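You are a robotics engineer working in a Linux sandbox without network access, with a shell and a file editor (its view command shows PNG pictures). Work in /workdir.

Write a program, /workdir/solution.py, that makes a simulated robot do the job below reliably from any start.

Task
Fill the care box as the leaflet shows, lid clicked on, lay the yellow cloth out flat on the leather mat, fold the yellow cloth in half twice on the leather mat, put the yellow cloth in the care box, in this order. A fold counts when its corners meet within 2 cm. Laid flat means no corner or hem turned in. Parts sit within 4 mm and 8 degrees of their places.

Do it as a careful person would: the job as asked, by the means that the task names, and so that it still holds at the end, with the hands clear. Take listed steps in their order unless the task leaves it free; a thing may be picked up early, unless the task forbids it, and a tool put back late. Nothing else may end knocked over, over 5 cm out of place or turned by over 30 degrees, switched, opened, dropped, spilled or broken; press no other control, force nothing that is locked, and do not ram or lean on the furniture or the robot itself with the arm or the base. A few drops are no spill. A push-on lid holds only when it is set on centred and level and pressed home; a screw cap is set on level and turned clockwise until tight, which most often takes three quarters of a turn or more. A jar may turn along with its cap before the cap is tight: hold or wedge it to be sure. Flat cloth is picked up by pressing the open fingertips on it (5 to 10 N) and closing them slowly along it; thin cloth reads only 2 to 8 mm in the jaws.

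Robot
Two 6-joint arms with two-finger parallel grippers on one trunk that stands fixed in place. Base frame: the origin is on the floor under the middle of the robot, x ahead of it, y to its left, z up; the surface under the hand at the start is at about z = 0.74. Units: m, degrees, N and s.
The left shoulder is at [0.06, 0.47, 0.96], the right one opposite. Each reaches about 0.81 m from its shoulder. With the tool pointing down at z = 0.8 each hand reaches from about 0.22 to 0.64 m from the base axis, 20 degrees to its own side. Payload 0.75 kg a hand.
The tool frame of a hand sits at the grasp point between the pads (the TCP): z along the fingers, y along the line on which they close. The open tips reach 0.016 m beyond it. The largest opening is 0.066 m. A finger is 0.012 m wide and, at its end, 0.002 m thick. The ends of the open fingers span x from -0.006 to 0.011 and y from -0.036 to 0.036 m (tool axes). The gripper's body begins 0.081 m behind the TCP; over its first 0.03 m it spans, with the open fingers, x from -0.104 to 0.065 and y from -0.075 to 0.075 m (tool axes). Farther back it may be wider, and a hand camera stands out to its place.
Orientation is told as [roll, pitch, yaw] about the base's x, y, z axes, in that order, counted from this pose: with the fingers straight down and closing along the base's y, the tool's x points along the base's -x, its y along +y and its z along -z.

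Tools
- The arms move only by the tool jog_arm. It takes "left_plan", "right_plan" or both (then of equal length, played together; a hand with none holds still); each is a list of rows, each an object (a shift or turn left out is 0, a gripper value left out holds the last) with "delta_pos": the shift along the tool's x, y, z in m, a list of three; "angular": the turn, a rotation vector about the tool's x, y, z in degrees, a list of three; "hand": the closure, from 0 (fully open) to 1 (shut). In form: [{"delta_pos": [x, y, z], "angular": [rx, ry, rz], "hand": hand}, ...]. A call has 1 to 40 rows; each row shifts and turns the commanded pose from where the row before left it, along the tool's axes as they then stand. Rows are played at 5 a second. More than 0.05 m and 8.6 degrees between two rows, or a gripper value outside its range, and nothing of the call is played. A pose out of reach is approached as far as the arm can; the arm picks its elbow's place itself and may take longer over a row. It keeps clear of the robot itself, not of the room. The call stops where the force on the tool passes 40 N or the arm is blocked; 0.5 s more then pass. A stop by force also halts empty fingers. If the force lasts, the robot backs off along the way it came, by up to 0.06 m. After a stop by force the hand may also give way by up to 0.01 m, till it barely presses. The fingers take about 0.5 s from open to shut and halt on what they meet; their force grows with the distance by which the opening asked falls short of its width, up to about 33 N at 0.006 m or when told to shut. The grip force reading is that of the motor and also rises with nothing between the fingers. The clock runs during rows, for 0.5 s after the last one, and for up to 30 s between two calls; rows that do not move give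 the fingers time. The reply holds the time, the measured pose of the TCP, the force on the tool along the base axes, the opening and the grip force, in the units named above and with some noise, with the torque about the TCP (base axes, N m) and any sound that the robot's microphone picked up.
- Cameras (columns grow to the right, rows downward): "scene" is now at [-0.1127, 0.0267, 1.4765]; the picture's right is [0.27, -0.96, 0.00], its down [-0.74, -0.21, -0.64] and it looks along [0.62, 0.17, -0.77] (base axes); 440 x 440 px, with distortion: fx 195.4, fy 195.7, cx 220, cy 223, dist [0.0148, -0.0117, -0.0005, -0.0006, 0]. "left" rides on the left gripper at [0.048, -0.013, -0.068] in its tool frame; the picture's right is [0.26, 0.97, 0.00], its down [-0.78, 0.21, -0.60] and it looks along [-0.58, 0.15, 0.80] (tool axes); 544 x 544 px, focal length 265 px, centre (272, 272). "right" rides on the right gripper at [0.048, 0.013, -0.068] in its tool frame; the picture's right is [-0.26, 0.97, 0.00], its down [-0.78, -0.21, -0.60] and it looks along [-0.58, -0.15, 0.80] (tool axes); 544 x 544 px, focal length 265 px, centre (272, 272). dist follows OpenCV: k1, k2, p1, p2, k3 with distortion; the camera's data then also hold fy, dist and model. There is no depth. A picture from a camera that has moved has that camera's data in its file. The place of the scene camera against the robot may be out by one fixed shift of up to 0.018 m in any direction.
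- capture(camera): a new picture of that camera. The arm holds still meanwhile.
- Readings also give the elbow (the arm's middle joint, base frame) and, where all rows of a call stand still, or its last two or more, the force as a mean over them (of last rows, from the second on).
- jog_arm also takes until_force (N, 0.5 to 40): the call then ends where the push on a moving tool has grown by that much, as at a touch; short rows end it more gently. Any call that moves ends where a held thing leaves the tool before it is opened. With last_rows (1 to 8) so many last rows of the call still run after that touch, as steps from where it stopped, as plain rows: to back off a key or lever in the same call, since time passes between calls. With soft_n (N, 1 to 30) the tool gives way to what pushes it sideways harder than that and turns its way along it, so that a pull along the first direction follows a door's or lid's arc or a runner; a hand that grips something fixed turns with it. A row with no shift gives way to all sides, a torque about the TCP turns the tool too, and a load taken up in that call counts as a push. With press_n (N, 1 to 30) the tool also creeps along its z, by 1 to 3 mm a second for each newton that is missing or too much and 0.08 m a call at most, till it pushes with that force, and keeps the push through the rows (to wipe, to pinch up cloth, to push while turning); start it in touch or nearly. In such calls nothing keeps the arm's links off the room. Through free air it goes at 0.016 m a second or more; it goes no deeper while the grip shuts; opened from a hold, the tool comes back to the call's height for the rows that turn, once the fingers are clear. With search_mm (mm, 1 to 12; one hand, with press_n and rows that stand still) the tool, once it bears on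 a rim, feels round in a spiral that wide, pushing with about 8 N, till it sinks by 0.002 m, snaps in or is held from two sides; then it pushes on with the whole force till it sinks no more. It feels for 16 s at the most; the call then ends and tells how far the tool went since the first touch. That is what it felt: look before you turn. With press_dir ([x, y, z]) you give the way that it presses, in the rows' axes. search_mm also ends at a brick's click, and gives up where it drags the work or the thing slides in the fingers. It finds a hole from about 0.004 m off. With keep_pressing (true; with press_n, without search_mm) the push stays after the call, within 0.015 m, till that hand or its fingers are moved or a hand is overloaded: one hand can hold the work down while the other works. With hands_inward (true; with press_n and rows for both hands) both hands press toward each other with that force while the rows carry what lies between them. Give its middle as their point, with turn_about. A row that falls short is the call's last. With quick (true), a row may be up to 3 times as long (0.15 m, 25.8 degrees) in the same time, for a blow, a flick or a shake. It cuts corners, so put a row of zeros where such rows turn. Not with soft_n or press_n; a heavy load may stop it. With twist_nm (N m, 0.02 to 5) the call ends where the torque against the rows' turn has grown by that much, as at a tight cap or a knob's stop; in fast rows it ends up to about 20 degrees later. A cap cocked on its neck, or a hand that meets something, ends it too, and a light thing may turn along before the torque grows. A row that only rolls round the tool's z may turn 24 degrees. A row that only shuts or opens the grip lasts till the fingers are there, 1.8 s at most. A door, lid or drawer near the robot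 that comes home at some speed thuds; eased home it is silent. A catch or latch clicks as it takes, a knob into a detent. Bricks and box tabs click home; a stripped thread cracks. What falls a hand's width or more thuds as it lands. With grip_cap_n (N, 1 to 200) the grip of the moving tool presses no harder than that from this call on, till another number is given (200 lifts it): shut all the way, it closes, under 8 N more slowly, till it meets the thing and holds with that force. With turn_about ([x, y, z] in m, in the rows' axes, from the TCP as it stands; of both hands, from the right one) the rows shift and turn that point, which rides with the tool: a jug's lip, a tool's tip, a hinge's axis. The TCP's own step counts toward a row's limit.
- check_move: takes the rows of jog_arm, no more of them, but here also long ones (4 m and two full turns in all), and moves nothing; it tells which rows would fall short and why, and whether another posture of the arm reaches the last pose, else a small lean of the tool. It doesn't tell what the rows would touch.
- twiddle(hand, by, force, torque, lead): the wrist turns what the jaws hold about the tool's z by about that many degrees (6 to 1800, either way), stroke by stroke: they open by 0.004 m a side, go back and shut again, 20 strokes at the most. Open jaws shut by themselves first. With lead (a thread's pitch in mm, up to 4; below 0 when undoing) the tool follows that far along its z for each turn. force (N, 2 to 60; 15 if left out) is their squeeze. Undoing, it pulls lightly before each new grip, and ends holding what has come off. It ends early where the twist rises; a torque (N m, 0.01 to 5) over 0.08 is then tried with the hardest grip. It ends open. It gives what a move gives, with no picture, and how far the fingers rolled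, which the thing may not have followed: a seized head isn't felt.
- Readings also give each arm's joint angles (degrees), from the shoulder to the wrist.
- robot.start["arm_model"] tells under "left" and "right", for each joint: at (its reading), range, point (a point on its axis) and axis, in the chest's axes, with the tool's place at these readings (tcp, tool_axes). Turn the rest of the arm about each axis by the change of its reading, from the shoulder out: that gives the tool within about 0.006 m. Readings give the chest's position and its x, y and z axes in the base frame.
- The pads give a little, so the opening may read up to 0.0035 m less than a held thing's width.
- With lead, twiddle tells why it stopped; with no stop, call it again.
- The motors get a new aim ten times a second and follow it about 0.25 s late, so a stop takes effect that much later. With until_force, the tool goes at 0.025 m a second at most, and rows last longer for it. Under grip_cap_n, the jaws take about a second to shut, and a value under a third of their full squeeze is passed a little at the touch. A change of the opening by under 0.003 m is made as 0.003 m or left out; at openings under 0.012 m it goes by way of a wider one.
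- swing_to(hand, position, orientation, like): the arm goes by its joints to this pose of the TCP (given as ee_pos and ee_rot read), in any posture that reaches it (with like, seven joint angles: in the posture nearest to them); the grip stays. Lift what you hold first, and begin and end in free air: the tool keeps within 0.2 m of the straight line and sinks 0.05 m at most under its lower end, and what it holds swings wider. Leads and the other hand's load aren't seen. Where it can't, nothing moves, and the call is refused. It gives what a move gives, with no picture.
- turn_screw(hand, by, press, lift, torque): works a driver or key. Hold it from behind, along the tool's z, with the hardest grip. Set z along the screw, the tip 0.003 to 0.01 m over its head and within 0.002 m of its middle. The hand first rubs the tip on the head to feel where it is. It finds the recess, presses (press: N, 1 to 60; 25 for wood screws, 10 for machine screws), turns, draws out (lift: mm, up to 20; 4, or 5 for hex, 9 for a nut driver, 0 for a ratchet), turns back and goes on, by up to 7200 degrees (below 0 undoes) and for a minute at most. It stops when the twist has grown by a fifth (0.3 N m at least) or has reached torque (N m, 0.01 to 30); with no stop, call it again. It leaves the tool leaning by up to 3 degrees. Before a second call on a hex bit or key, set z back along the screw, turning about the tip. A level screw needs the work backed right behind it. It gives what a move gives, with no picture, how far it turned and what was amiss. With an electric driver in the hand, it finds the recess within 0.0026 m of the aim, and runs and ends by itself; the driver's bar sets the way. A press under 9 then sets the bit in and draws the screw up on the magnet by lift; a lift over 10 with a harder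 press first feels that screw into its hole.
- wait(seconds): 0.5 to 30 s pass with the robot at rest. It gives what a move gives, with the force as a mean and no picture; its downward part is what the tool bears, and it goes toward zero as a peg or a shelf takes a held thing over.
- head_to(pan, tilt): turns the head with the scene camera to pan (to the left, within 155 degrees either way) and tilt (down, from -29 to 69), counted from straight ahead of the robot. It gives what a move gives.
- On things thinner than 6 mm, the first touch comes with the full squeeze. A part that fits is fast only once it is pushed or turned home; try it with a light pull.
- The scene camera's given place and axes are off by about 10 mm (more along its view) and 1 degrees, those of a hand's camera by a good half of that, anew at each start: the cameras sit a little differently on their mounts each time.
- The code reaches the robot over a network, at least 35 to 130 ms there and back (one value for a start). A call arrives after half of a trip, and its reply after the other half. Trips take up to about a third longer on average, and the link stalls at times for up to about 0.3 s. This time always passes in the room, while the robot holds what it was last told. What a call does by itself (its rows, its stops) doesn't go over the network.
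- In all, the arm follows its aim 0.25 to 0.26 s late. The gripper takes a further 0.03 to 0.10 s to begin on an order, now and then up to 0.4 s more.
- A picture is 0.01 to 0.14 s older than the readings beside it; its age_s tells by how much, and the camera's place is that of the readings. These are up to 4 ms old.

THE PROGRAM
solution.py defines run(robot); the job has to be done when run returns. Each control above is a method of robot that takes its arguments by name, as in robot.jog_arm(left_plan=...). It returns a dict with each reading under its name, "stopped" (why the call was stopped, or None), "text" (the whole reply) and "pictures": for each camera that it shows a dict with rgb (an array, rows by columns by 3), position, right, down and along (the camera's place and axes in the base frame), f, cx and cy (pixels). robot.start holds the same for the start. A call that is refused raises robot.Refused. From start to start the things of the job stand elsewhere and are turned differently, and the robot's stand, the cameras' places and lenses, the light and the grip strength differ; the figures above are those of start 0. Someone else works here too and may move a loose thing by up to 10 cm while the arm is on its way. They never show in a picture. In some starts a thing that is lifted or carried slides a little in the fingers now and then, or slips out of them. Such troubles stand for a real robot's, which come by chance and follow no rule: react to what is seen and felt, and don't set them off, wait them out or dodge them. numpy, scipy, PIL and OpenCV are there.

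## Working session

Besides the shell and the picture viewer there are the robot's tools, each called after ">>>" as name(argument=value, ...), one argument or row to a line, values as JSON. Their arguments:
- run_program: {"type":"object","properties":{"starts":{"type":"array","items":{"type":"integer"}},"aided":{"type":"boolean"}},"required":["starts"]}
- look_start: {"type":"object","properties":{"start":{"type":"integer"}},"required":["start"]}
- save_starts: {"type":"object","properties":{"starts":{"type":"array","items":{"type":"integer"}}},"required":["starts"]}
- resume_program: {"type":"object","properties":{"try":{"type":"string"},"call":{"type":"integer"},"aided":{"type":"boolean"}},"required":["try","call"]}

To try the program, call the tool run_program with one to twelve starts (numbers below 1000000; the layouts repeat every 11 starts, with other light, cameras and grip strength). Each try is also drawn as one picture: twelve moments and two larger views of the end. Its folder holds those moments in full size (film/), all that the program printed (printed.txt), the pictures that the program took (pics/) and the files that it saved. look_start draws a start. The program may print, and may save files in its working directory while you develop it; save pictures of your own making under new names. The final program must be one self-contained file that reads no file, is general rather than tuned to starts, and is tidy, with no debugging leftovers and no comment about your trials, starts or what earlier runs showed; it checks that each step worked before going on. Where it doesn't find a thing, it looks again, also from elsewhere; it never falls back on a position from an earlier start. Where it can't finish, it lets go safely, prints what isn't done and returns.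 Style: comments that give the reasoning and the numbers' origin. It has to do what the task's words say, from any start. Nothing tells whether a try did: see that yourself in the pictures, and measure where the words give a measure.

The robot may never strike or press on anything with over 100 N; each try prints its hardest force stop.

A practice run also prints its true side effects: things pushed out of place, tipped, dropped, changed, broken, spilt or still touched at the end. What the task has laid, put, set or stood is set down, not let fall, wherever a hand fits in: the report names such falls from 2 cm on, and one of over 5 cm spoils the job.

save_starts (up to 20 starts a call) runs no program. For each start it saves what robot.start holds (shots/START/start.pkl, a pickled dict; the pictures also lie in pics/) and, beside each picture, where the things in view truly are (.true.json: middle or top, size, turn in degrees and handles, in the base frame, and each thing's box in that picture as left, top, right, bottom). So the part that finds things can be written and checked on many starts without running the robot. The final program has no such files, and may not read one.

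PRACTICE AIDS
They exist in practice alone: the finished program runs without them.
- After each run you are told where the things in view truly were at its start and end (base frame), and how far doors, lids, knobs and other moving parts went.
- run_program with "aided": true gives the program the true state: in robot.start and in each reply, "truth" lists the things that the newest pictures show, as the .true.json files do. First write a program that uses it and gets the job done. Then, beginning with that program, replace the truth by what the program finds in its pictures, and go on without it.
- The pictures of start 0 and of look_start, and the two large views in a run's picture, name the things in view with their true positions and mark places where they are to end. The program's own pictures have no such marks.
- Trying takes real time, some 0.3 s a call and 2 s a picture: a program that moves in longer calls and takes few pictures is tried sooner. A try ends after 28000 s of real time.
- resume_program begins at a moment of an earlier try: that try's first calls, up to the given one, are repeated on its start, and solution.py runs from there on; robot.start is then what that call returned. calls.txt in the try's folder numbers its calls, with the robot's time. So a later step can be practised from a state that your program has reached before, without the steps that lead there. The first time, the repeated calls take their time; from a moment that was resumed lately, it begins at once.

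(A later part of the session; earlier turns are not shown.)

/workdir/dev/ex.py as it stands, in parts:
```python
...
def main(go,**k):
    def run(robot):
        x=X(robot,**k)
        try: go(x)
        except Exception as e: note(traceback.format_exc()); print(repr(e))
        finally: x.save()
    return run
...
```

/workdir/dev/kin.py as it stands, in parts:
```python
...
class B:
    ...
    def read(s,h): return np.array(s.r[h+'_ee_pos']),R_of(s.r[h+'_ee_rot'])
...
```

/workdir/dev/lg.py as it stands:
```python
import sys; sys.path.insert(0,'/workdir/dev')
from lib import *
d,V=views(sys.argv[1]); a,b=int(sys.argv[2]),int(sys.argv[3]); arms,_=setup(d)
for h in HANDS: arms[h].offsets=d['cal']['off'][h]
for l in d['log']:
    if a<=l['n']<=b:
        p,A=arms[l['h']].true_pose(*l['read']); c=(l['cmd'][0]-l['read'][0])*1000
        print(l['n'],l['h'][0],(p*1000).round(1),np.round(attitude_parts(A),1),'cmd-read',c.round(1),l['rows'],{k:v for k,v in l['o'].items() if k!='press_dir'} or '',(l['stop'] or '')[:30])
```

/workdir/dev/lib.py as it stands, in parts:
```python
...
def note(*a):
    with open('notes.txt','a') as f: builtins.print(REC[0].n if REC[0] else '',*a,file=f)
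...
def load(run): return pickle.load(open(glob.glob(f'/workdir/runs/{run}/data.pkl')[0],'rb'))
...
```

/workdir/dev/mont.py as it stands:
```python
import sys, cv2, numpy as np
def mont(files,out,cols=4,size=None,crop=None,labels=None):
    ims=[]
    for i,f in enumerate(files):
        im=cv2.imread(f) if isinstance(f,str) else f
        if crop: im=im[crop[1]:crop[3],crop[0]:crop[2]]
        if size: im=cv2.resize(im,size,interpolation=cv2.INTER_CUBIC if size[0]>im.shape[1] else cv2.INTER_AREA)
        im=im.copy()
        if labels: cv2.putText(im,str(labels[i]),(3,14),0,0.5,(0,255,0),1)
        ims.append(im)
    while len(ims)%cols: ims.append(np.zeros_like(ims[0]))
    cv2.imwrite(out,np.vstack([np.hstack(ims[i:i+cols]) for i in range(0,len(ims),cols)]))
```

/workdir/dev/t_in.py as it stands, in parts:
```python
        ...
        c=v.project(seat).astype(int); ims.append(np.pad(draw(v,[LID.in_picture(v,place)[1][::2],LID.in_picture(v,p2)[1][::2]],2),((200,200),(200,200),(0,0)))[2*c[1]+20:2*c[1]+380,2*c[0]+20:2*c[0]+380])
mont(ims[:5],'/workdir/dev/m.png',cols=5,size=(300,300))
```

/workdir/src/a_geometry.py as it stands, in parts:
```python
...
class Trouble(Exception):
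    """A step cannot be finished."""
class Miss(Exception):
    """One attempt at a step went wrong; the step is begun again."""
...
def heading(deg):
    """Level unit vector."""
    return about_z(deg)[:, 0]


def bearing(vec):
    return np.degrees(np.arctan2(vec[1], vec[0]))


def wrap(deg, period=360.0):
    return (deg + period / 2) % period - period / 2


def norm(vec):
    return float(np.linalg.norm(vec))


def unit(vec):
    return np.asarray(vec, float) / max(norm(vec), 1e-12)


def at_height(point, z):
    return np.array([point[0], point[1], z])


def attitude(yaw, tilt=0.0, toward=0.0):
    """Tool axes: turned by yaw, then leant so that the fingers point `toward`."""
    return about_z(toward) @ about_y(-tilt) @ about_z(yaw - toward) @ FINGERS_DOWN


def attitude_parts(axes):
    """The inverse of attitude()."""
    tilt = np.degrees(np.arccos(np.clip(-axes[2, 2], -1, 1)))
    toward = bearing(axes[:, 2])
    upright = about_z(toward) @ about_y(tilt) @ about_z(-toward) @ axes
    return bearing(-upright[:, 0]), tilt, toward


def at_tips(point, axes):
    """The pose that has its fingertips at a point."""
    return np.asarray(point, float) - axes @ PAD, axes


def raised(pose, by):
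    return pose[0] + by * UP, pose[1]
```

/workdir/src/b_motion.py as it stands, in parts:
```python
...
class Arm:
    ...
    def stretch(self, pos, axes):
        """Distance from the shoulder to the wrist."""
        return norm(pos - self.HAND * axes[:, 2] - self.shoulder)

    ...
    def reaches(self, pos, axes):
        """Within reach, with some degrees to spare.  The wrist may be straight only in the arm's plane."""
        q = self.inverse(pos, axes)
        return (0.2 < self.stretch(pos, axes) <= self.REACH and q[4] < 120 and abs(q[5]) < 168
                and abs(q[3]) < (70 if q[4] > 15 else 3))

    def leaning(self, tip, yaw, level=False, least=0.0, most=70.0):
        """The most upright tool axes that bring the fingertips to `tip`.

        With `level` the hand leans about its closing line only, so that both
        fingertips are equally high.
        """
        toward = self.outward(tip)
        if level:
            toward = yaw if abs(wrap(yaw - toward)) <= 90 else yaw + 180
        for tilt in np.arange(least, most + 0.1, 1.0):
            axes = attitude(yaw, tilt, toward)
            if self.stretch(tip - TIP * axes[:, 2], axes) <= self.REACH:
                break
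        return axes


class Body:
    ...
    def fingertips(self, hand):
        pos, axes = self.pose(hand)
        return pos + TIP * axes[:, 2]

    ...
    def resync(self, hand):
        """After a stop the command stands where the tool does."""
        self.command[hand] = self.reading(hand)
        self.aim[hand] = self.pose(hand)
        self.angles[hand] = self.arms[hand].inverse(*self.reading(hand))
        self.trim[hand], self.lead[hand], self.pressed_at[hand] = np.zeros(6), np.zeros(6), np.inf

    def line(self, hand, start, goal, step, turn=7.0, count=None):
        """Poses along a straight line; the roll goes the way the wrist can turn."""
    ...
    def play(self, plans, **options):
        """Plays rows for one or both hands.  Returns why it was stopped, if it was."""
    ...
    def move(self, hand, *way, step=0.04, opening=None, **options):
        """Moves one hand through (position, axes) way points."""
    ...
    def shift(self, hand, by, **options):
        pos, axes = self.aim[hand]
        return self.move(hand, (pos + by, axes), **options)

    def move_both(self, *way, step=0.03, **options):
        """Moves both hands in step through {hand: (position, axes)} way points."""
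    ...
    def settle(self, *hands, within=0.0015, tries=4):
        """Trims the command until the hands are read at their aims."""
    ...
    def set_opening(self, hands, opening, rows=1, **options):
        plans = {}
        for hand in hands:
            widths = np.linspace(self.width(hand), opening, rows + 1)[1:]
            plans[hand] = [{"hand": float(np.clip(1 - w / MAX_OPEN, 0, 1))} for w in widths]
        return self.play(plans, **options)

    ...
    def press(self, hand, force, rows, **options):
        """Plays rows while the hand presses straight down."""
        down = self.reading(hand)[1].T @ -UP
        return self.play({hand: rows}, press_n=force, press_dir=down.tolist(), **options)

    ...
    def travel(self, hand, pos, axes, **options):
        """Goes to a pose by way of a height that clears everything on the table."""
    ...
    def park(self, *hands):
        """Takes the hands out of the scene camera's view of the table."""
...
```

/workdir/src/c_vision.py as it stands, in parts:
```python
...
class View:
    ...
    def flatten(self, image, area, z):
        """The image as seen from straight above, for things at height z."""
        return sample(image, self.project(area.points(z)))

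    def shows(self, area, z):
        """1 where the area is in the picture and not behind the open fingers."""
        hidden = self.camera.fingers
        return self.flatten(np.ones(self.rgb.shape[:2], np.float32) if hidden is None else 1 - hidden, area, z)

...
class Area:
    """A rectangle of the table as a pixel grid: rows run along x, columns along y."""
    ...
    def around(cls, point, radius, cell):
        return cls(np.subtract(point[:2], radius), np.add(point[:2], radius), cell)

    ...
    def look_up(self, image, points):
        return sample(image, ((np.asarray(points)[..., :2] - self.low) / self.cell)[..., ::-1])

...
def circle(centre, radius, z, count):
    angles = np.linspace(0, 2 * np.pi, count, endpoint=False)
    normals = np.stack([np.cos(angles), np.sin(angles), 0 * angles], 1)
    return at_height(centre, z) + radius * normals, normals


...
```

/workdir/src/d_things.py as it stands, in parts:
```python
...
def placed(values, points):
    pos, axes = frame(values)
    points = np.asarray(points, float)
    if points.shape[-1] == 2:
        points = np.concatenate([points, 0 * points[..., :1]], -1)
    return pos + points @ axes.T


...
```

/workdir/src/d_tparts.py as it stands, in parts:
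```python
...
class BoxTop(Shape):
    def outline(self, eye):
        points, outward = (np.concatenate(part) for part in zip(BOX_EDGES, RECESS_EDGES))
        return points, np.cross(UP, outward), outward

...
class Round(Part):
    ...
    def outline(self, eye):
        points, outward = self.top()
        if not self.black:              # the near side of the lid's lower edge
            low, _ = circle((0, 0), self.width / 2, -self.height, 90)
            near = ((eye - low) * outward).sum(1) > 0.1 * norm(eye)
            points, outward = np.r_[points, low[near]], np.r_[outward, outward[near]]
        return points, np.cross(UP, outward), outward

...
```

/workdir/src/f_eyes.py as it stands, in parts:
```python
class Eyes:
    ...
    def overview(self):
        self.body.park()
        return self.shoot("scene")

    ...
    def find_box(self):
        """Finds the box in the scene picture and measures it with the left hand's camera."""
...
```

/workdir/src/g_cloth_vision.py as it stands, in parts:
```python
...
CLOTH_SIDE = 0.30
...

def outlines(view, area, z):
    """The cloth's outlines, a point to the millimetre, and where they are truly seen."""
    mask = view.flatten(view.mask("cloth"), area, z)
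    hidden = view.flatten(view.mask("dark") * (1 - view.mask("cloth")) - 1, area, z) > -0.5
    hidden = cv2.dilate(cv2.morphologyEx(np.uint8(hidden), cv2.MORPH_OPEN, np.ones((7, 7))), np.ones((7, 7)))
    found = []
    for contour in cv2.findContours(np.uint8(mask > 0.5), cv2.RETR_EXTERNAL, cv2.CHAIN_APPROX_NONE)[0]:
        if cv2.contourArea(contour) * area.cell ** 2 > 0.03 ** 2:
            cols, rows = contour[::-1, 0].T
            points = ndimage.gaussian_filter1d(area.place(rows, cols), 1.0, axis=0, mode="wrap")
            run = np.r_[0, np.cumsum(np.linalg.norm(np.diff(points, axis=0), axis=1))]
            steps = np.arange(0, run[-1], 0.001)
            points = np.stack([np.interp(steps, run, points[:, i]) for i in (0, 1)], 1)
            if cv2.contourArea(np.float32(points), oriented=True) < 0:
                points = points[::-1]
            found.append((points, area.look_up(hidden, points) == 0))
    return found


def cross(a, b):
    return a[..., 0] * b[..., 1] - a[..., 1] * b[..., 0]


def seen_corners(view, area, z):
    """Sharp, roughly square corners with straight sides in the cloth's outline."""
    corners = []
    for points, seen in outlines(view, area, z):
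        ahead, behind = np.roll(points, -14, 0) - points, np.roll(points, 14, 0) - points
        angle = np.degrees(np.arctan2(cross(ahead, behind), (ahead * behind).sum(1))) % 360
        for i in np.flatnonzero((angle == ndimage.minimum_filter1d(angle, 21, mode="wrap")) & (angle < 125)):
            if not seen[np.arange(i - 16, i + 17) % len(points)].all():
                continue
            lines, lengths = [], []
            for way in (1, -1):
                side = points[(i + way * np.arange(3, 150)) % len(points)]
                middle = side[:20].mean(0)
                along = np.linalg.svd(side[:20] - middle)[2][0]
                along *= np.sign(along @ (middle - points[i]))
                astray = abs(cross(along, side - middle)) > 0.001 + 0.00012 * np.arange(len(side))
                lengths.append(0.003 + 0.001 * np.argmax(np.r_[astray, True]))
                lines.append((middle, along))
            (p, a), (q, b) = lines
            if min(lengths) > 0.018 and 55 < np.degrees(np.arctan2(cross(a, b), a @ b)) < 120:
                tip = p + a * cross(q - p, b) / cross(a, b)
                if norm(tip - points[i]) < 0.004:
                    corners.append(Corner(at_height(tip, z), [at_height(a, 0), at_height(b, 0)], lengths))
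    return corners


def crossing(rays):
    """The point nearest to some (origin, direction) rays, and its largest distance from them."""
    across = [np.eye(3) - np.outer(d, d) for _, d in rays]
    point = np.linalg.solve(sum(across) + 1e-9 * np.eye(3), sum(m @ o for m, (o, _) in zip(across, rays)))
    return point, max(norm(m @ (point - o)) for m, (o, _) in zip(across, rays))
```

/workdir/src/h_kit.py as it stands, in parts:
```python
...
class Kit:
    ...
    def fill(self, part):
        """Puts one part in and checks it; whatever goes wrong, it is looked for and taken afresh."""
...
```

```bash
cd /workdir; python3 - <<'E'
import re
s=open('src/b_motion.py').read()
s=s.replace('''    def leaning(self, tip, yaw, level=False, least=0.0, most=70.0):''','''    def leaning(self, tip, yaw, level=False, least=0.0, reach=REACH):''')
s=s.replace('''np.arange(least, most + 0.1, 1.0)''','''np.arange(least, 70, 1.0)''').replace('''axes) <= self.REACH:
                break''','''axes) <= reach:
                break''')
open('src/b_motion.py','w').write(s)
s=open('src/g_cloth_vision.py').read()
a=s.index('def outlines'); b=s.index('def cross(')
s=s[:a]+'''def outlines(mask, area):
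    """The outlines of a mask's patches, anticlockwise, a point to the millimetre."""
    found = []
    for contour in cv2.findContours(np.uint8(mask > 0.5), cv2.RETR_EXTERNAL, cv2.CHAIN_APPROX_NONE)[0]:
        if cv2.contourArea(contour) * area.cell ** 2 > 0.03 ** 2:
            cols, rows = contour[::-1, 0].T
            points = ndimage.gaussian_filter1d(area.place(rows, cols), 1.0, axis=0, mode="wrap")
            run = np.r_[0, np.cumsum(np.linalg.norm(np.diff(points, axis=0), axis=1))]
            along = np.arange(0, run[-1], 0.001)
            points = np.stack([np.interp(along, run, points[:, i]) for i in (0, 1)], 1)
            found.append(points if cv2.contourArea(np.float32(points), oriented=True) > 0 else points[::-1])
    return found


'''+s[b:]
s=s.replace('''    for points, seen in outlines(view, area, z):
''','''    hidden = view.flatten(view.mask("dark") * (1 - view.mask("cloth")) - 1, area, z) > -0.5
    hidden = cv2.dilate(cv2.morphologyEx(np.uint8(hidden), cv2.MORPH_OPEN, np.ones((7, 7))), np.ones((7, 7)))
    for points in outlines(view.flatten(view.mask("cloth"), area, z), area):
        seen = area.look_up(hidden, points) == 0
''')
s=s[:s.index('def crossing')]+'''class Sheet:
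    """The cloth's outline from above, taken as a quadrilateral."""

    def __init__(self, views, area, z):
        weights = [cv2.erode(view.shows(area, z), np.ones((9, 9))) for view in views]
        mask = sum(w * view.flatten(view.mask("cloth"), area, z) for w, view in zip(weights, views))
        patches = outlines(cv2.GaussianBlur(mask / (sum(weights) + 1e-6), (0, 0), 1.0), area)
        if not patches:
            raise Miss("the cloth is not to be seen")
        flat = np.float32(max(patches, key=len))
        self.outline = np.c_[flat, np.full(len(flat), z)]
        moments = cv2.moments(flat * 1000)
        self.share = moments["m00"] / (1000 * CLOTH_SIDE) ** 2          # of the whole cloth's area
        self.centre = np.array([moments["m10"] / moments["m00"] / 1000, moments["m01"] / moments["m00"] / 1000, z])
        self.yaw = wrap(cv2.minAreaRect(flat * 1000)[2], 90)
        self.ahead, self.left = heading(self.yaw), heading(self.yaw + 90)
        # Near right, far right, far left, near left.
        self.corners = np.array([self.outline[(self.outline @ heading(self.yaw + turn)).argmax()]
                                 for turn in (-135, -45, 45, 135)])
        self.sides = np.linalg.norm(np.roll(self.corners, -1, 0) - self.corners, axis=1)
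        self.diagonals = np.linalg.norm(self.corners[:2] - self.corners[2:], axis=1)

    def edge(self, point, outward):
        """Where the line through a point leaves the outline, in the direction `outward`."""
        near = self.outline[abs(cross(outward, self.outline - point)) < 0.006]
        beyond = (near - point) @ outward
        if not len(near):
            raise Miss("the cloth is out of shape")
        return at_height(point, self.centre[2]) + outward * np.median(beyond[beyond > beyond.max() - 0.01])
'''
open('src/g_cloth_vision.py','w').write(s)
E
cat > src/i_cloth.py <<'E'
# ----------------------------------------------------------------------------
# Handling the cloth
# ----------------------------------------------------------------------------
PRESS_REACH = 0.575      # a hand that presses needs some bend left in its arm
GATHER = 0.044           # the least opening that raises a pleat: narrower, the cloth stays flat


class Cloth:
    """Lays the cloth out, folds it twice and puts it into the box."""

    def __init__(self, body, eyes):
        self.body, self.eyes = body, eyes
        self.z = eyes.mat[2] + 0.001
        # The cloth's place: on the mat's near right part, where both hands reach its sides.
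        self.middle = at_height(eyes.mat, self.z) - [0.03, 0.01, 0]

    # -- single moves ------------------------------------------------------------
    def carried(self, hand, point, yaw):
        """The most upright pose with the fingertips at a point."""
        return at_tips(point, self.body.arms[hand].leaning(np.asarray(point), yaw))

    def touching(self, hand, point, yaw, least=0.0, level=True):
        """The pose with the fingertips' lowest edge on a point."""
        axes = self.body.arms[hand].leaning(point, yaw, level, least, PRESS_REACH)
        pos, axes = at_tips(point, axes)
        return pos + 0.0045 * np.clip(axes[2, 0] / 0.15, -1, 1) * axes[:, 0], axes

    def come_down(self, hand, pose, opening, within=0.001):
        body = self.body
        body.travel(hand, *raised(pose, 0.03), opening=opening)
        body.move(hand, raised(pose, 0.012), step=0.02)
        body.settle(hand, within=within, tries=3)
        if body.move(hand, raised(pose, 0.001), step=0.01):
            raise Miss("the fingers met something hard")

    def holds(self, hand):
        return 0.0007 < self.body.width(hand) < 0.025

    def pinch(self, hand, pose, opening=GATHER, force=7, squeeze=200):
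        """Presses the open fingertips on the cloth and closes them slowly."""
        body = self.body
        self.come_down(hand, pose, opening)
        body.press(hand, force, [{}] * 5)
        note("   pinch", hand, (1000 * (body.pose(hand)[0] - pose[0])).round(1), round(attitude_parts(pose[1])[1]))
        rows = [{"hand": float(1 - w / MAX_OPEN)} for w in np.linspace(body.width(hand), 0, 7)[1:]]
        if body.press(hand, force, rows + [{}], grip_cap_n=squeeze):     # a pleat that settles reads as a slip
            body.press(hand, force, [{"hand": 1.0}, {}], grip_cap_n=squeeze)
        note("   width", body.width(hand))
        return self.holds(hand)

    def rub(self, hand, force, *way, step=0.006):
        """Presses on where the hand stands, and goes on pressing through some poses."""
        body, poses = self.body, []
        for pose in way:
            poses += body.line(hand, poses[-1] if poses else body.aim[hand], pose, step, turn=6)
        body.press(hand, force, [{}] * 3 + body.rows(hand, poses))

    def carry(self, *way, step=0.02):
        """Moves the hands that hold the cloth through {hand: pose} way points."""
        body, hands = self.body, list(way[0])
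        if len(hands) == 2:
            stopped = body.move_both(*way, step=step)
        else:
            stopped = body.move(hands[0], *(goal[hands[0]] for goal in way), step=step)
        if stopped or not all(self.holds(hand) for hand in hands):
            raise Miss("the cloth slipped")

    def let_go(self, hands, opening, back=None):
        """Opens the fingers slowly and draws them out, along their length unless `back` is given."""
        body = self.body
        body.set_opening(hands, opening, 3)
        plans = {}
        for hand in hands:
            pos, axes = body.aim[hand]
            goal = pos + (-0.04 * axes[:, 2] if back is None else back), axes
            plans[hand] = body.rows(hand, body.line(hand, (pos, axes), goal, 0.012))
        body.play(plans)
        body.set_opening(hands, MAX_OPEN, grip_cap_n=200)

    # -- looking -----------------------------------------------------------------
    def rough_look(self):
        return Sheet([self.eyes.overview()], Area((0.22, -0.45), (0.72, 0.68), 0.003), self.z + 0.005)

    def look(self, target, distance, height=0.0):
        """The outline from two sides, so that the fingers hide none of it."""
        self.body.park("right")
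        views = [self.eyes.look("left", target, distance, yaw, tilt=-4) for yaw in (-100, 0)]
        return Sheet([view for view in views if view], Area.around(target, 0.6 * distance, 0.001), self.z + height)

    def close_look(self, hand, place, within):
        """The corner nearest to a place, seen from above by the hand that is to pinch it."""
        for turn in (0, -50, 50):
            view = self.eyes.look(hand, place, 0.22, self.body.arms[hand].outward(place) + turn)
            found = seen_corners(view, Area.around(place, 0.12, 0.0007), self.z) if view else []
            found = [corner for corner in found if norm(corner.tip - place) < within]
            if found:
                return min(found, key=lambda corner: norm(corner.tip - place))
        return None

    def corners(self, hand, target):
        """The corners that lie low: these show at the same place from two sides."""
        found, out = [], self.body.arms[hand].outward(target)
        for turn in (-75, 0, 75):
            view = self.eyes.look(hand, target, 0.32, out + turn)
            found += seen_corners(view, Area.around(target, 0.27, 0.001), self.z) if view else []
        note("   seen", [((1000 * c.tip[:2]).round().tolist(), [round(bearing(h)) for h in c.hems], np.round(c.lengths, 3).tolist()) for c in found])
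        return [corner for corner in found if sum(norm(corner.tip - other.tip) < 0.008 for other in found) > 1]

    # -- laying out --------------------------------------------------------------
    def pinch_corner(self, hand, corner, toward):
        """Gathers the hem that runs most nearly `toward`, right beside the corner."""
        body = self.body
        hem, other = sorted(corner.hems, key=lambda hem: -hem @ toward)
        point = corner.tip + (GATHER / 2 + 0.009) * hem + 0.012 * other
        out = body.arms[hand].outward(point)
        pose = self.touching(hand, point, out + wrap(bearing(hem) + 90 - out, 180))
        return body.arms[hand].reaches(*pose) and self.pinch(hand, pose)

    def draw_out(self, corner):
        """Drags a corner along the table's near edge, so that the cloth trails to its right."""
        goal = np.array([0.325, self.middle[1] - 0.165, self.z + 0.002])
        hand = "right"
        corner = self.close_look(hand, corner.tip, 0.015)
        if corner is None or not self.pinch_corner(hand, corner, heading(-90)):
            raise Miss("a corner of the cloth was not gripped")
        start = self.body.fingertips(hand)
        yaw = attitude_parts(self.body.aim[hand][1])[0]
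        way = [(at_height(start, self.z + 0.027), yaw), (goal + [0.005, -0.09, 0.025], 0),
               (goal + [0.005, -0.02, 0.01], 0), (goal, 0)]
        self.carry(*({hand: self.carried(hand, point, yaw)} for point, yaw in way))
        self.let_go([hand], 0.05, 0.05 * UP)
        return goal

    def spread(self, left, right):
        """Lifts the cloth by two neighbouring corners and lays it on the mat, towards the robot."""
        body = self.body
        body.park()
        right = self.close_look("right", right, 0.02)
        body.park()
        left = self.close_look("left", left, 0.06)
        if left is None or right is None:
            raise Miss("a corner of the cloth was lost from sight")
        if not (self.pinch_corner("left", left, right.tip - left.tip)
                and self.pinch_corner("right", right, left.tip - right.tip)):
            raise Miss("a corner of the cloth was not gripped")
        apart = CLOTH_SIDE - 2 * (GATHER + 0.009) - 0.004        # what the two pleats leave of the hem
        edge = self.middle - [CLOTH_SIDE / 2, 0.005, 0]

        def both(ahead, height, aside=0.0):
            return {hand: self.carried(hand, edge + [ahead, aside + side * apart / 2, height], 0)
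                    for hand, side in zip(HANDS, (1, -1))}

        aside = (left.tip[1] + right.tip[1]) / 2 - edge[1]
        self.carry({hand: raised(body.aim[hand], 0.05) for hand in HANDS},
                   both(0.065, 0.26, 0.8 * aside), both(0.105, 0.38, 0.45 * aside), both(0.245, 0.34), step=0.025)
        self.carry(both(0.285, 0.26), both(0.195, 0.17), both(0.085, 0.06), both(0.025, 0.022))
        body.settle(*HANDS, within=0.003)
        self.carry(both(0.01, 0.007), step=0.01)
        body.settle(*HANDS, within=0.002)
        self.let_go(HANDS, 0.05, 0.05 * UP)

    def smooth(self, sheet):
        """Strokes each corner outwards to its place with the shut fingertips."""
        body = self.body
        for index, hand in ((3, "left"), (2, "left"), (1, "left"), (0, "right")):
            outward = heading(-135 + 90 * index)
            start = sheet.corners[index] - 0.028 * unit(sheet.corners[index] - sheet.centre)
            end = self.middle + (CLOTH_SIDE / np.sqrt(2) - 0.024) * outward
            arm = body.arms[hand]
            farther = max(start, end, key=lambda point: norm(point - arm.shoulder))
            pos, axes = self.touching(hand, farther, arm.outward(start), level=False)
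            if hand == "right":
                body.park("left")
            self.come_down(hand, (pos + start - farther, axes), 0.0, within=0.002)
            self.rub(hand, 4, (pos + end - farther + 0.001 * UP, axes))
            body.shift(hand, 0.03 * UP, step=0.015)
        body.set_opening(HANDS, MAX_OPEN)

    def lay_out(self):
        strokes, lead = 0, None
        for _ in range(8):
            sheet = self.rough_look()
            note("rough", sheet.centre, round(sheet.share, 2))
            if sheet.share > 0.7:
                sheet = self.look(self.middle, 0.42)
                note("sheet", round(sheet.share, 3), sheet.sides, sheet.diagonals, (1000 * sheet.corners[:, :2]).round().tolist())
                if strokes and sheet.share > 0.97 and min(sheet.diagonals) > 0.412 or strokes == 2:
                    return sheet
                self.smooth(sheet)
                strokes += 1
                continue
            corners = self.corners("right", sheet.centre)
            if lead is None:
                lead = self.draw_out(min(corners, key=lambda corner: corner.tip[0]))
                continue
            partners = [corner.tip for corner in corners if 0.19 < norm(corner.tip - lead) < 0.31]
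            if not partners:
                raise Trouble("no partner")
            self.spread(lead, min(partners, key=lambda tip: tip[0]))
            lead = None
        raise Trouble("the cloth does not lie flat")

    # -- folding -----------------------------------------------------------------
    def fold_once(self, sheet):
        """Lifts the cloth by the middles of its sides, and lays the two hanging halves down together."""
        body, corners = self.body, sheet.corners
        middles = {"right": (corners[0] + corners[1]) / 2, "left": (corners[2] + corners[3]) / 2}
        left = unit(middles["left"] - middles["right"])
        near = np.cross(UP, left)
        spots = {"left": sheet.edge(middles["left"], left) - 0.008 * left,
                 "right": sheet.edge(middles["right"], -left) + 0.005 * left + 0.003 * near}
        note("spots", spots)
        if not (self.pinch("left", self.touching("left", spots["left"], bearing(-left)), squeeze=5)
                and self.pinch("right", self.touching("right", spots["right"], bearing(left), 24), squeeze=5)):
            raise Miss("the cloth's sides were not gripped")
        held = {hand: (body.fingertips(hand), body.pose(hand)[1]) for hand in HANDS}

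        def both(nearer, height, lean):
            turn = rot(np.radians(lean) * np.cross(UP, near))
            return {hand: (tips + nearer * near + height * UP - TIP * turn @ axes[:, 2], turn @ axes)
                    for hand, (tips, axes) in held.items()}

        self.carry(both(0, 0.165, 0), step=0.015)
        self.carry(both(-0.05, 0.16, 20), *(both(0.125 * t - 0.04, 0.135 - 0.119 * t, 20 + 25 * t)
                                            for t in np.linspace(0, 1, 6)), step=0.012)
        self.let_go(HANDS, 0.02)
        sheet = self.look(self.middle, 0.34, 0.001)
        note("once", round(sheet.share, 3), sheet.sides, sheet.diagonals, (1000 * sheet.corners[:, :2]).round().tolist())
        return sheet

    def fold_twice(self, sheet):
        """Takes both layers at the right end and lays them on the left end."""
        body, left = self.body, sheet.left
        end = sheet.edge(sheet.corners[1] - 0.07 * sheet.ahead, -left)
        pos, axes = self.touching("left", end + (GATHER / 2 - 0.004) * left, sheet.yaw)
        turn = rot(np.radians(1.5) * sheet.ahead)      # the outer finger, on the mat, is a little lower
        if not self.pinch("left", (pos + TIP * (axes - turn @ axes)[:, 2], turn @ axes), force=8, squeeze=5):
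            raise Miss("the cloth's end was not gripped")
        start, axes = body.fingertips("left"), body.pose("left")[1]
        goal = sheet.edge(sheet.corners[2] - 0.06 * sheet.ahead, left) - 0.035 * left + 0.014 * UP
        way = []
        for t in np.linspace(0.1, 1, 10):
            turned = rot(-np.radians(45) * t * sheet.ahead) @ axes
            tips = start + (goal - start) * (1 - np.cos(np.pi * t)) / 2 + 0.08 * np.sin(np.pi * t) * UP
            way.append({"left": (tips - TIP * turned[:, 2], turned)})
        self.carry(*way, step=0.015)
        self.let_go(["left"], 0.03)
        sheet = self.look(sheet.centre + 0.07 * left, 0.28, 0.004)
        note("twice", round(sheet.share, 3), sheet.sides, sheet.diagonals, (1000 * sheet.corners[:, :2]).round().tolist())
        return sheet

    # -- into the box ------------------------------------------------------------
    def turn_round(self, sheet, place):
        """Turns the folded cloth under the open fingertips, so that its spine faces the box."""
        first = -125 + sheet.yaw
        self.come_down("left", at_tips(sheet.centre + 0.003 * UP, attitude(first)), MAX_OPEN, within=0.002)
        self.rub("left", 3, *(at_tips(sheet.centre + t * (place - sheet.centre) + 0.004 * UP, attitude(first + t * (55 - first)))
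                              for t in (0.5, 1)))
        self.body.shift("left", 0.04 * UP, step=0.015)

    def stow(self, sheet):
        body = self.body
        tray = placed(self.eyes.find_box(), [*TRAY, BOX_FLOOR - BOX_HEIGHT])
        place = np.array([tray[0], self.middle[1], sheet.centre[2]])
        self.turn_round(sheet, place)
        sheet = self.look(place, 0.28, 0.004)
        note("turned", round(sheet.share, 3), sheet.sides, sheet.diagonals, (1000 * sheet.corners[:, :2]).round().tolist())
        # The lower finger slides along the mat under the spine.
        spine, opening = at_height(sheet.edge(sheet.centre, sheet.left), self.z - 0.001), 0.035
        axes = attitude(sheet.yaw, 45, sheet.yaw - 90)
        pos, axes = at_tips(spine + 0.008 * sheet.left - (opening / 2 + 0.002) * axes[:, 1] * np.sign(-axes[2, 1]), axes)
        self.come_down("left", (pos, axes), opening, within=0.002)
        self.rub("left", 5, (pos - 0.028 * sheet.left + 0.001 * UP, axes), step=0.004)
        body.resync("left")
        pos = body.aim["left"][0]
        rows = body.rows("left", body.line("left", (pos, axes), (pos + 0.45 * opening * axes[:, 1] * np.sign(-axes[2, 1]), axes), 1, count=4))
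        for row, width in zip(rows, np.linspace(opening, 0, 5)[1:]):
            row["hand"] = 1 - width / MAX_OPEN
        body.play({"left": rows + [{}]})
        note("   scoop", body.width("left"))
        if not self.holds("left"):
            raise Miss("the folded cloth was not gripped")
        body.resync("left")
        way = [([tray[0], spine[1] + 0.02, self.z + 0.042], 45), (tray + [0, -0.05, 0.04], 45),
               (tray + [0, 0.02, 0.035], 38), (tray + [0, 0.062, 0.017], 25)]
        self.carry(*({"left": at_tips(point, attitude(0, lean, -90))} for point, lean in way), step=0.015)
        self.let_go(["left"], 0.025, np.array([0, 0.012, 0.045]))
        sheet = self.look(tray, 0.28, 0.008)
        note("stowed", round(sheet.share, 3), sheet.sides, sheet.diagonals, (1000 * sheet.corners[:, :2]).round().tolist())
E
cat > dev/t_all.py <<'E'
from ex import *
def tr(x,tag):
    """true corners by the newest picture"""
    if not x.r.truth: return
    c=[o for o in x.r.truth if o['name']=='yellow cloth']
    if not c: return note('TRUE',tag,'unseen')
    c=c[0]; C=np.array(c['own_corners'])
    g=lambda i,j:((C[i]-C[j])[:2]*1000).round().astype(int).tolist()
    note('TRUE',tag,(C*1000).round().astype(int).tolist(),c.get('lies_open'),c.get('top_z'),'' if tag=='flat' else [g(0,3),g(1,2)]+([] if tag=='once' else [g(0,1),g(3,2)]))
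def kit(x):
    k=Kit(x.b,x.e)
    for part in (TIN,LID,BRUSH):
        k.fill(part); note('IN',part.name)
    x.b.park(); note('KIT DONE')
def cloth(x,first=0,last=9):
    c=Cloth(x.b,x.e); s=None
    if first<=0: s=c.lay_out(); tr(x,'flat')
    if first<=1<=last: s=c.fold_once(s or c.look(c.middle,0.42)); tr(x,'once')
    if first<=2<=last: s=c.fold_twice(s or c.look(c.middle,0.34,0.001)); tr(x,'twice')
    if first<=3<=last: c.stow(s or c.look(c.middle+[0,0.07,0],0.28,0.004)); tr(x,'in')
    x.b.park()
E
cat > solution.py <<'E'
import sys; sys.path.insert(0,'/workdir/dev')
from t_all import *
run=main(cloth)
E
grep -n "leaning\|crossing\|outlines" src/*.py dev/ex.py | grep -v "def " | cut -c1-120; python3 -c "import solution"
```

```text
src/g_cloth_vision.py:16:    """The outlines of a mask's patches, anticlockwise, a point to the millimetre."""
src/g_cloth_vision.py:38:    for points in outlines(view.flatten(view.mask("cloth"), area, z), area):
src/g_cloth_vision.py:68:        patches = outlines(cv2.GaussianBlur(mask / (sum(weights) + 1e-6), (0, 0), 1.0), area)
src/h_kit.py:4:# The lowest spots of a leaning hand, in tool axes: its camera, its body's edge, its fingers' backs.
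src/i_cloth.py:20:        return at_tips(point, self.body.arms[hand].leaning(np.asarray(point), yaw))
src/i_cloth.py:24:        axes = self.body.arms[hand].leaning(point, yaw, level, least, PRESS_REACH)
dev/ex.py:60:        tip=np.array(tip,float); R=s.b.arms[h].leaning(tip,yaw,level,least) if R is None else R; return tip
dev/ex.py:114:    far=max((p0,p1),key=lambda p:norm((p-A.shoulder)[:2])); R=A.leaning(far,yaw,w>0); del A.REACH
dev/ex.py:162:    c=at_height(p,zt)+(w/2-gap)*d; A.REACH=0.575; R=A.leaning(c,yaw,True,lean); del A.REACH
```

>>> resume_program(
  try="056_start9",
  call=317,
  aided=true,
)

```text
start 9: the program ran to its end; ended at 689 s after 184 calls; force stops 0; side effects: none; picture: runs/058_start9/film.png
truly, at the start (base frame, m): care box middle [0.414, 0.419, 0.753], turned 177.0 degrees; polish tin middle [0.59, -0.036, 0.759], turned -91.0 degrees; polish brush middle [0.645, -0.203, 0.757], turned -90.0 degrees; polish tin lid middle [0.522, -0.143, 0.745], turned 49.0 degrees; yellow cloth middle [0.389, -0.132, 0.758], its own corners [[0.358, -0.022, 0.741], [0.364, -0.124, 0.741], [0.49, -0.229, 0.741], [0.319, -0.151, 0.741]], 24% lying open; leather mat top [0.455, 0.195, 0.742], turned -90.0 degrees; care box top [0.416, 0.456, 0.746], turned 177.0 degrees; long candle arm middle [0.31, -0.595, 0.769], turned -90.0 degrees; candlestick foot middle [0.49, -0.595, 0.819], turned -90.0 degrees; care kit leaflet middle [0.771, 0.144, 0.873], turned -89.0 degrees; drip pan middle [0.41, -0.355, 0.745], turned -90.0 degrees; drip pan middle [0.315, -0.355, 0.745], turned -90.0 degrees
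truly, at the end (base frame, m): care box middle [0.448, 0.504, 0.751], turned -90.0 degrees; polish tin middle [0.553, 0.571, 0.764], turned -26.0 degrees; polish brush middle [0.554, 0.462, 0.762], turned -90.0 degrees; polish tin lid middle [0.553, 0.571, 0.78], turned 120.0 degrees; yellow cloth middle [0.369, 0.177, 0.744], its own corners [[0.434, 0.324, 0.743], [0.426, 0.029, 0.747], [0.458, 0.043, 0.747], [0.421, 0.331, 0.744]], 51% lying open; leather mat top [0.455, 0.195, 0.742], turned -90.0 degrees; care box top [0.411, 0.504, 0.745], turned -90.0 degrees; drip pan middle [0.315, -0.355, 0.745], turned -90.0 degrees; drip pan middle [0.41, -0.355, 0.745], turned -90.0 degrees; drip pan middle [0.315, -0.26, 0.745], turned -90.0 degrees; drip pan middle [0.41, -0.26, 0.745], turned -90.0 degrees; drip pan middle [0.5, -0.307, 0.745], turned -90.0 degrees; long candle arm middle [0.31, -0.595, 0.769], turned -90.0 degrees; short candle arm middle [0.585, -0.32, 0.767], turned -90.0 degrees; candlestick foot middle [0.49, -0.595, 0.819], turned -90.0 degrees
Miss('the cloth is out of shape')
```

```bash
cd /workdir; cat runs/058*/notes.txt | cut -c1-600
```

```text
1 rough [ 0.397 -0.158  0.748] 0.21
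10    seen [([490.0, -227.0], [130, -142], [0.143, 0.077]), ([373.0, -9.0], [-125, -44], [0.023, 0.031]), ([323.0, -151.0], [-80, 25], [0.062, 0.048]), ([434.0, -274.0], [47, 132], [0.068, 0.033]), ([490.0, -228.0], [130, -142], [0.138, 0.086]), ([323.0, -152.0], [-79, 28], [0.055, 0.048]), ([345.0, -215.0], [-38, 31], [0.067, 0.024]), ([429.0, -270.0], [34, 135], [0.089, 0.04]), ([491.0, -228.0], [130, -142], [0.15, 0.082]), ([418.0, -17.0], [152, -106], [0.033, 0.058]), ([354.0, -134.0], [-147, -80], [0.04, 0.051]), ([324.0, -153.0], [-80, 32], [0.057, 0.039])]
20    pinch right [ 2.9  2.1 -1.8] 0
21    width 0.002
27 rough [ 0.355 -0.08   0.748] 0.28
36    seen [([331.0, -221.0], [41, 124], [0.081, 0.097]), ([405.0, 31.0], [-145, -37], [0.055, 0.05]), ([318.0, 28.0], [-102, -16], [0.15, 0.082]), ([331.0, -219.0], [42, 127], [0.089, 0.084]), ([406.0, 34.0], [-144, -36], [0.05, 0.062]), ([336.0, 31.0], [-129, -42], [0.065, 0.026]), ([329.0, -218.0], [42, 124], [0.08, 0.093]), ([448.0, -2.0], [136, -115], [0.061, 0.116]), ([403.0, 35.0], [-134, -37], [0.05, 0.064]), ([314.0, 33.0], [-94, -16], [0.048, 0.03])]
51    pinch left [-1.3 -1.2  2. ] 0
52    width 0.0068
59    pinch right [ 0.9 -0.3 -1.8] 0
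60 STOP 60 in row 5 (right hand): the held thing left the tool
61    width 0.0017
77 rough [0.421 0.191 0.748] 0.79
83 sheet 0.784 [0.279 0.27  0.26  0.204] [0.363 0.35 ] [[278.0, 72.0], [557.0, 75.0], [520.0, 343.0], [270.0, 276.0]]
114 rough [0.469 0.188 0.748] 0.91
120 sheet 0.896 [0.289 0.291 0.263 0.229] [0.39  0.365] [[289.0, 101.0], [567.0, 19.0], [622.0, 305.0], [359.0, 319.0]]
151 rough [0.384 0.171 0.748] 0.94
157 sheet 0.886 [0.247 0.291 0.298 0.238] [0.389 0.366] [[278.0, 29.0], [525.0, 35.0], [529.0, 326.0], [238.0, 263.0]]
157 TRUE flat [[526, 326, 743], [519, 33, 743], [228, 34, 739], [288, 249, 743]] 0.94 0.754 
157 spots {'left': array([0.382, 0.314, 0.743]), 'right': array([0.398, 0.037, 0.743])}
164    pinch left [ 2.7 -2.   0.7] 0
165    width 0.0061
171    pinch right [1.6 4.3 0.7] 24
172    width 0.002
184 once 0.208 [0.001 0.295 0.137 0.261] [0.295 0.261] [[330.0, 56.0], [331.0, 57.0], [444.0, 329.0], [308.0, 317.0]]
184 TRUE once [[434, 324, 743], [426, 29, 747], [458, 43, 747], [421, 331, 744]] 0.51 0.761 [[13, -7], [-32, -14]]
184 Traceback (most recent call last):
  File "/workdir/dev/ex.py", line 64, in run
    try: go(x)
         ~~^^^
  File "/workdir/dev/t_all.py", line 19, in cloth
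    if first<=2<=last: s=c.fold_twice(s or c.look(c.middle,0.34,0.001)); tr(x,'twice')
                         ~~~~~~~~~~~~^^^^^^^^^^^^^^^^^^^^^^^^^^^^^^^^^^
  File "/workdir/src/i_cloth.py", line 234, in fold_twice
    end = sheet.edge(sheet.corners[1] - 0.07 * sheet.ahead, -left)
  File "/workdir/src/g_cloth_vision.py", line 89, in edge
    raise Miss("the cloth is out of shape")
lib.Miss: the cloth is out of shape
```

```bash
cd /workdir; cat > dev/tv.py <<'E'
"""top views: tv.py RUN[,RUN] 'indices or tag-substring' [cols] [x0 y0 x1 y1 cell]"""
import sys; sys.path.insert(0,'/workdir/dev')
from lib import *
a=sys.argv; box=[float(v) for v in a[4:9]] if len(a)>4 else [0.22,-0.02,0.66,0.42,0.0013]
ims=[];lab=[]
for r in a[1].split(','):
    r=glob.glob(f'/workdir/runs/{r}*')[0].split('/')[-1]; d,V=views(r); start=int(r.split('start')[1]); dy=0.05*(start%11==8)
    for h in HANDS:
        pass
    idx=eval(a[2]) if a[2][0] in '[r' and a[2][-1] in '])' else [i for i,p in enumerate(d['pics']) if any(t in p['tag'] for t in a[2].split('|')) and p['cam']!='scene' and not(i+1<len(d['pics']) and d['pics'][i+1]['tag']==p['tag'] and d['pics'][i+1]['n']-p['n']<=3)]
    for i in idx:
        if not -len(d['pics'])<=i<len(d['pics']): continue
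        v=V(i); A=Area((box[0],box[1]+dy),(box[2],box[3]+dy),box[4]); im=np.clip(v.flatten(v.rgb,A,d['cal']['mat'][2]+0.001),0,255).astype(np.uint8)[::-1,::-1,::-1].copy()
        t=[o for o in d['pics'][i]['truth'] or [] if o['name']=='yellow cloth']
        if t:
            m=d['cal']['mat']
            for k,c in enumerate(t[0]['own_corners']):
                p=placed(m,np.array(c)-[0.455,0.195+dy,0.742]); q=np.array(A.shape)-1-(p[:2]-A.low)/A.cell
                cv2.circle(im,(int(q[1]),int(q[0])),2,(255,0,0),-1); cv2.putText(im,'ABCD'[k],(int(q[1])+3,int(q[0])-3),0,0.4,(255,0,0),1)
        ims.append(im); lab.append(f"{r[:3]}_{start} {i} n{d['pics'][i]['n']}")
mont(ims,'/workdir/dev/m.png',cols=int(a[3]) if len(a)>3 else 5,size=ims[0].shape[1::-1],labels=lab); print(len(ims))
E
python3 - <<'E'
import pickle
d=pickle.load(open('/workdir/runs/058_start9/data.pkl','rb')); print([(i,p['cam'][0],p['tag']) for i,p in enumerate(d['pics'])])
E
python3 dev/tv.py 058 '[-10,-7,-4,-3,-2,-1]' 6
```

```text
[(0, 's', 'ut rough_look overview'), (1, 'r', 'lay_out corners look'), (2, 'r', 'lay_out corners look'), (3, 'r', 'lay_out corners look'), (4, 'r', 'aw_out close_look look'), (5, 's', 'ut rough_look overview'), (6, 'r', 'lay_out corners look'), (7, 'r', 'lay_out corners look'), (8, 'r', 'lay_out corners look'), (9, 'r', 'spread close_look look'), (10, 'l', 'spread close_look look'), (11, 's', 'ut rough_look overview'), (12, 'l', 'lay_out look look'), (13, 'l', 'lay_out look look'), (14, 's', 'ut rough_look overview'), (15, 'l', 'lay_out look look'), (16, 'l', 'lay_out look look'), (17, 's', 'ut rough_look overview'), (18, 'l', 'lay_out look look'), (19, 'l', 'lay_out look look'), (20, 'l', 'fold_once look look'), (21, 'l', 'fold_once look look')]
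6
```

View /workdir/dev/m.png

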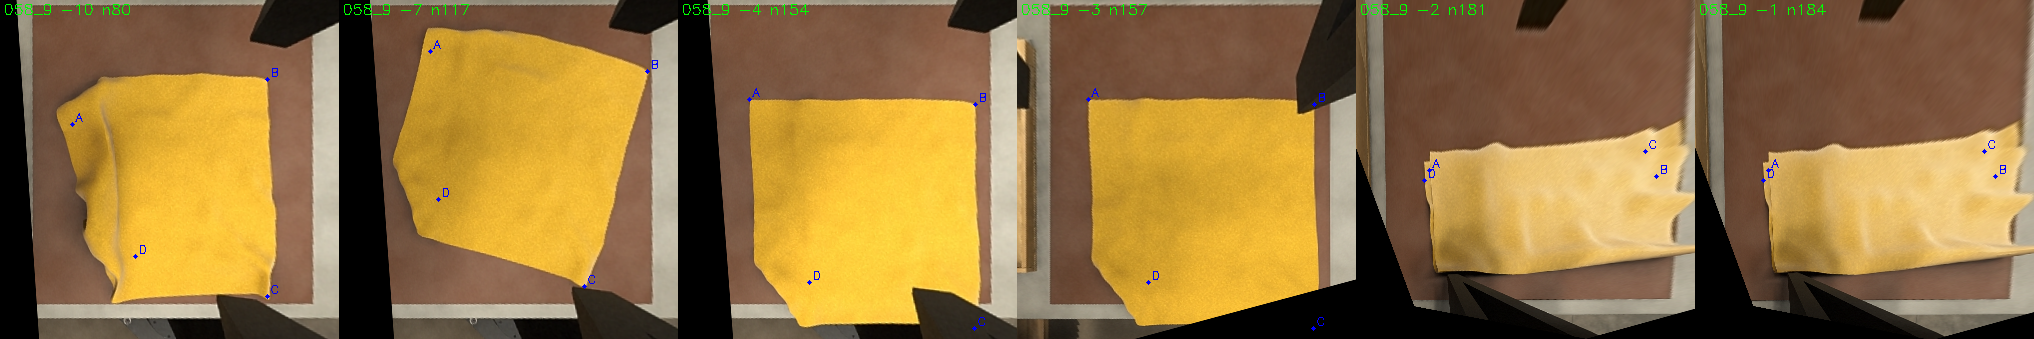

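```bash
cd /workdir; python3 dev/lg.py 058_start9 172 184 | cut -c1-220;  python3 dev/tv.py 058 '[4,6,7,8,9,10]' 6 0.22 -0.3 0.55 0.1 0.0012
```

```text
172 r [399.3  45.8 762.2] [93.8 25.3 92.5] cmd-read [ 2.  -8.5 -9.3] 7 {'press_n': 7, 'grip_cap_n': 5} 
173 l [391.8 306.5 919.5] [-85.6   1.  -26. ] cmd-read [ 2.9 -1.3 -0.8] 12  
173 r [401.4  48.4 911.4] [94.1 25.1 93.4] cmd-read [ 2.8 -0.7 22.8] 12  
174 l [304.4 301.9 786.4] [-86.5  46.3   4.7] cmd-read [-12.2   3.8 -21. ] 22  
174 r [307.5  36.9 782.8] [104.4  50.5  35.3] cmd-read [  1.6  -6.4 -20. ] 22  
175 l [304.3 302.7 786.6] [-86.3  46.6   5.1] cmd-read [-12.1   3.  -21.2] 3  
175 r [307.3  35.2 781.6] [104.7  50.6  35.3] cmd-read [  1.9  -4.8 -18.8] 3  
176 l [304.3 302.7 786.6] [-86.3  46.6   5.1] cmd-read [-39.1   0.2  10. ] 4  
176 r [307.3  35.1 781.5] [104.7  50.6  35.3] cmd-read [-21.2 -20.1  19.2] 4  
177 l [304.3 302.7 786.6] [-86.3  46.6   5.1] cmd-read [-39.1   0.2  10. ] 1 {'grip_cap_n': 200} 
177 r [308.   35.2 782.4] [104.8  50.9  35.2] cmd-read [-21.9 -20.2  18.3] 1 {'grip_cap_n': 200} 
178 r [ 355.2 -394.8 1057.6] [   0.7    1.2 -169.6] cmd-read [-18.1 -25.   15.3] 20  
179 l [304.2 302.1 795.5] [-86.8  46.    5.1] cmd-read [145.2 -86.9 199.6] 10  
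180 l [304.  302.2 795.6] [-86.7  46.    5.2] cmd-read [ 0.2 -0.1 -0.1] 2  
182 l [304.1 302.1 798.4] [-86.7  46.    5. ] cmd-read [  94.5 -136.9  213.5] 17  
183 l [304.  302.1 798.5] [-86.7  45.9   5. ] cmd-read [ 0.1  0.  -0.1] 2  
6
```

View /workdir/dev/m.png

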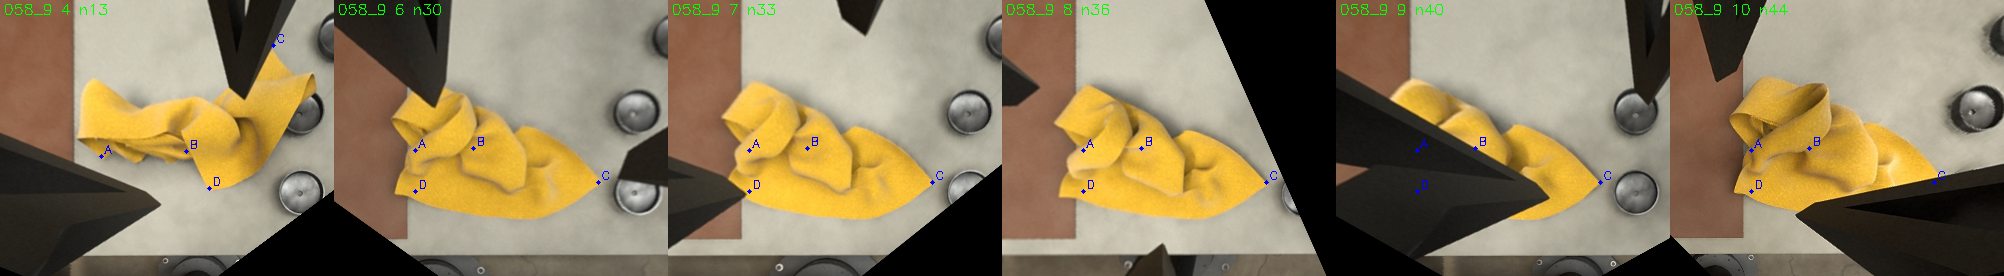

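```bash
cd /workdir; cat > solution.py <<'E'
import sys; sys.path.insert(0,'/workdir/dev')
from t_all import *
def go(x):
    b=x.b; h='left'; note(b.state['left_joint angles'],b.state['left_elbow'],b.arms[h].stretch(*b.pose(h)),[(j['range']) for j in x.r.start['arm_model']['left']['joints']] if 'joints' in x.r.start['arm_model']['left'] else x.r.start['arm_model']['left']['range'])
    b.shift(h,0.05*UP,step=0.02); note(b.state['text'][:400]); note(b.pose(h)[0])
    b.resync(h); b.shift(h,np.array([0.03,-0.02,0.04]),step=0.02); note(b.state['text'][:400]); note(b.pose(h)[0])
    b.resync(h); b.park(); note(b.pose(h)[0],b.state['left_joint angles'])
run=main(go)
E
```

```text
(no output)
```

>>> resume_program(
  try="058_start9",
  call=178,
)

```text
start 9: the program ran to its end; ended at 231 s after 3 calls; force stops 0; side effects: none; picture: runs/059_start9/film.png
truly, at the start (base frame, m): care box middle [0.414, 0.419, 0.753], turned 177.0 degrees; polish tin middle [0.59, -0.036, 0.759], turned -91.0 degrees; polish brush middle [0.645, -0.203, 0.757], turned -90.0 degrees; polish tin lid middle [0.522, -0.143, 0.745], turned 49.0 degrees; yellow cloth middle [0.389, -0.132, 0.758], its own corners [[0.358, -0.022, 0.741], [0.364, -0.124, 0.741], [0.49, -0.229, 0.741], [0.319, -0.151, 0.741]], 24% lying open; leather mat top [0.455, 0.195, 0.742], turned -90.0 degrees; care box top [0.416, 0.456, 0.746], turned 177.0 degrees; long candle arm middle [0.31, -0.595, 0.769], turned -90.0 degrees; candlestick foot middle [0.49, -0.595, 0.819], turned -90.0 degrees; care kit leaflet middle [0.771, 0.144, 0.873], turned -89.0 degrees; drip pan middle [0.41, -0.355, 0.745], turned -90.0 degrees; drip pan middle [0.315, -0.355, 0.745], turned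 -90.0 degrees
truly, at the end (base frame, m): care box middle [0.447, 0.504, 0.751], turned -90.0 degrees; polish tin middle [0.553, 0.57, 0.764], turned -26.0 degrees; polish brush middle [0.645, -0.203, 0.757], turned -90.0 degrees; polish tin lid middle [0.522, -0.143, 0.745], turned 49.0 degrees; yellow cloth middle [0.389, -0.132, 0.758], its own corners [[0.358, -0.022, 0.741], [0.364, -0.124, 0.741], [0.49, -0.229, 0.741], [0.319, -0.151, 0.741]], 24% lying open; leather mat top [0.455, 0.195, 0.742], turned -90.0 degrees; care box top [0.41, 0.503, 0.745], turned -90.0 degrees; drip pan middle [0.315, -0.355, 0.745], turned -90.0 degrees; flat offcut middle [0.265, 0.752, 0.888], turned -173.0 degrees; drip pan middle [0.41, -0.355, 0.745], turned -90.0 degrees; long candle arm middle [0.31, -0.595, 0.769], turned -90.0 degrees; drip pan middle [0.315, -0.26, 0.745], turned -90.0 degrees; drip pan middle [0.41, -0.26, 0.745], turned -90.0 degrees; drip pan middle [0.5, -0.307, 0.745], turned -90.0 degrees; candlestick foot middle [0.49, -0.595, 0.819], turned -90.0 degrees; large forged hook middle [0.07, 0.73, 0.883], turned -172.0 degrees
```

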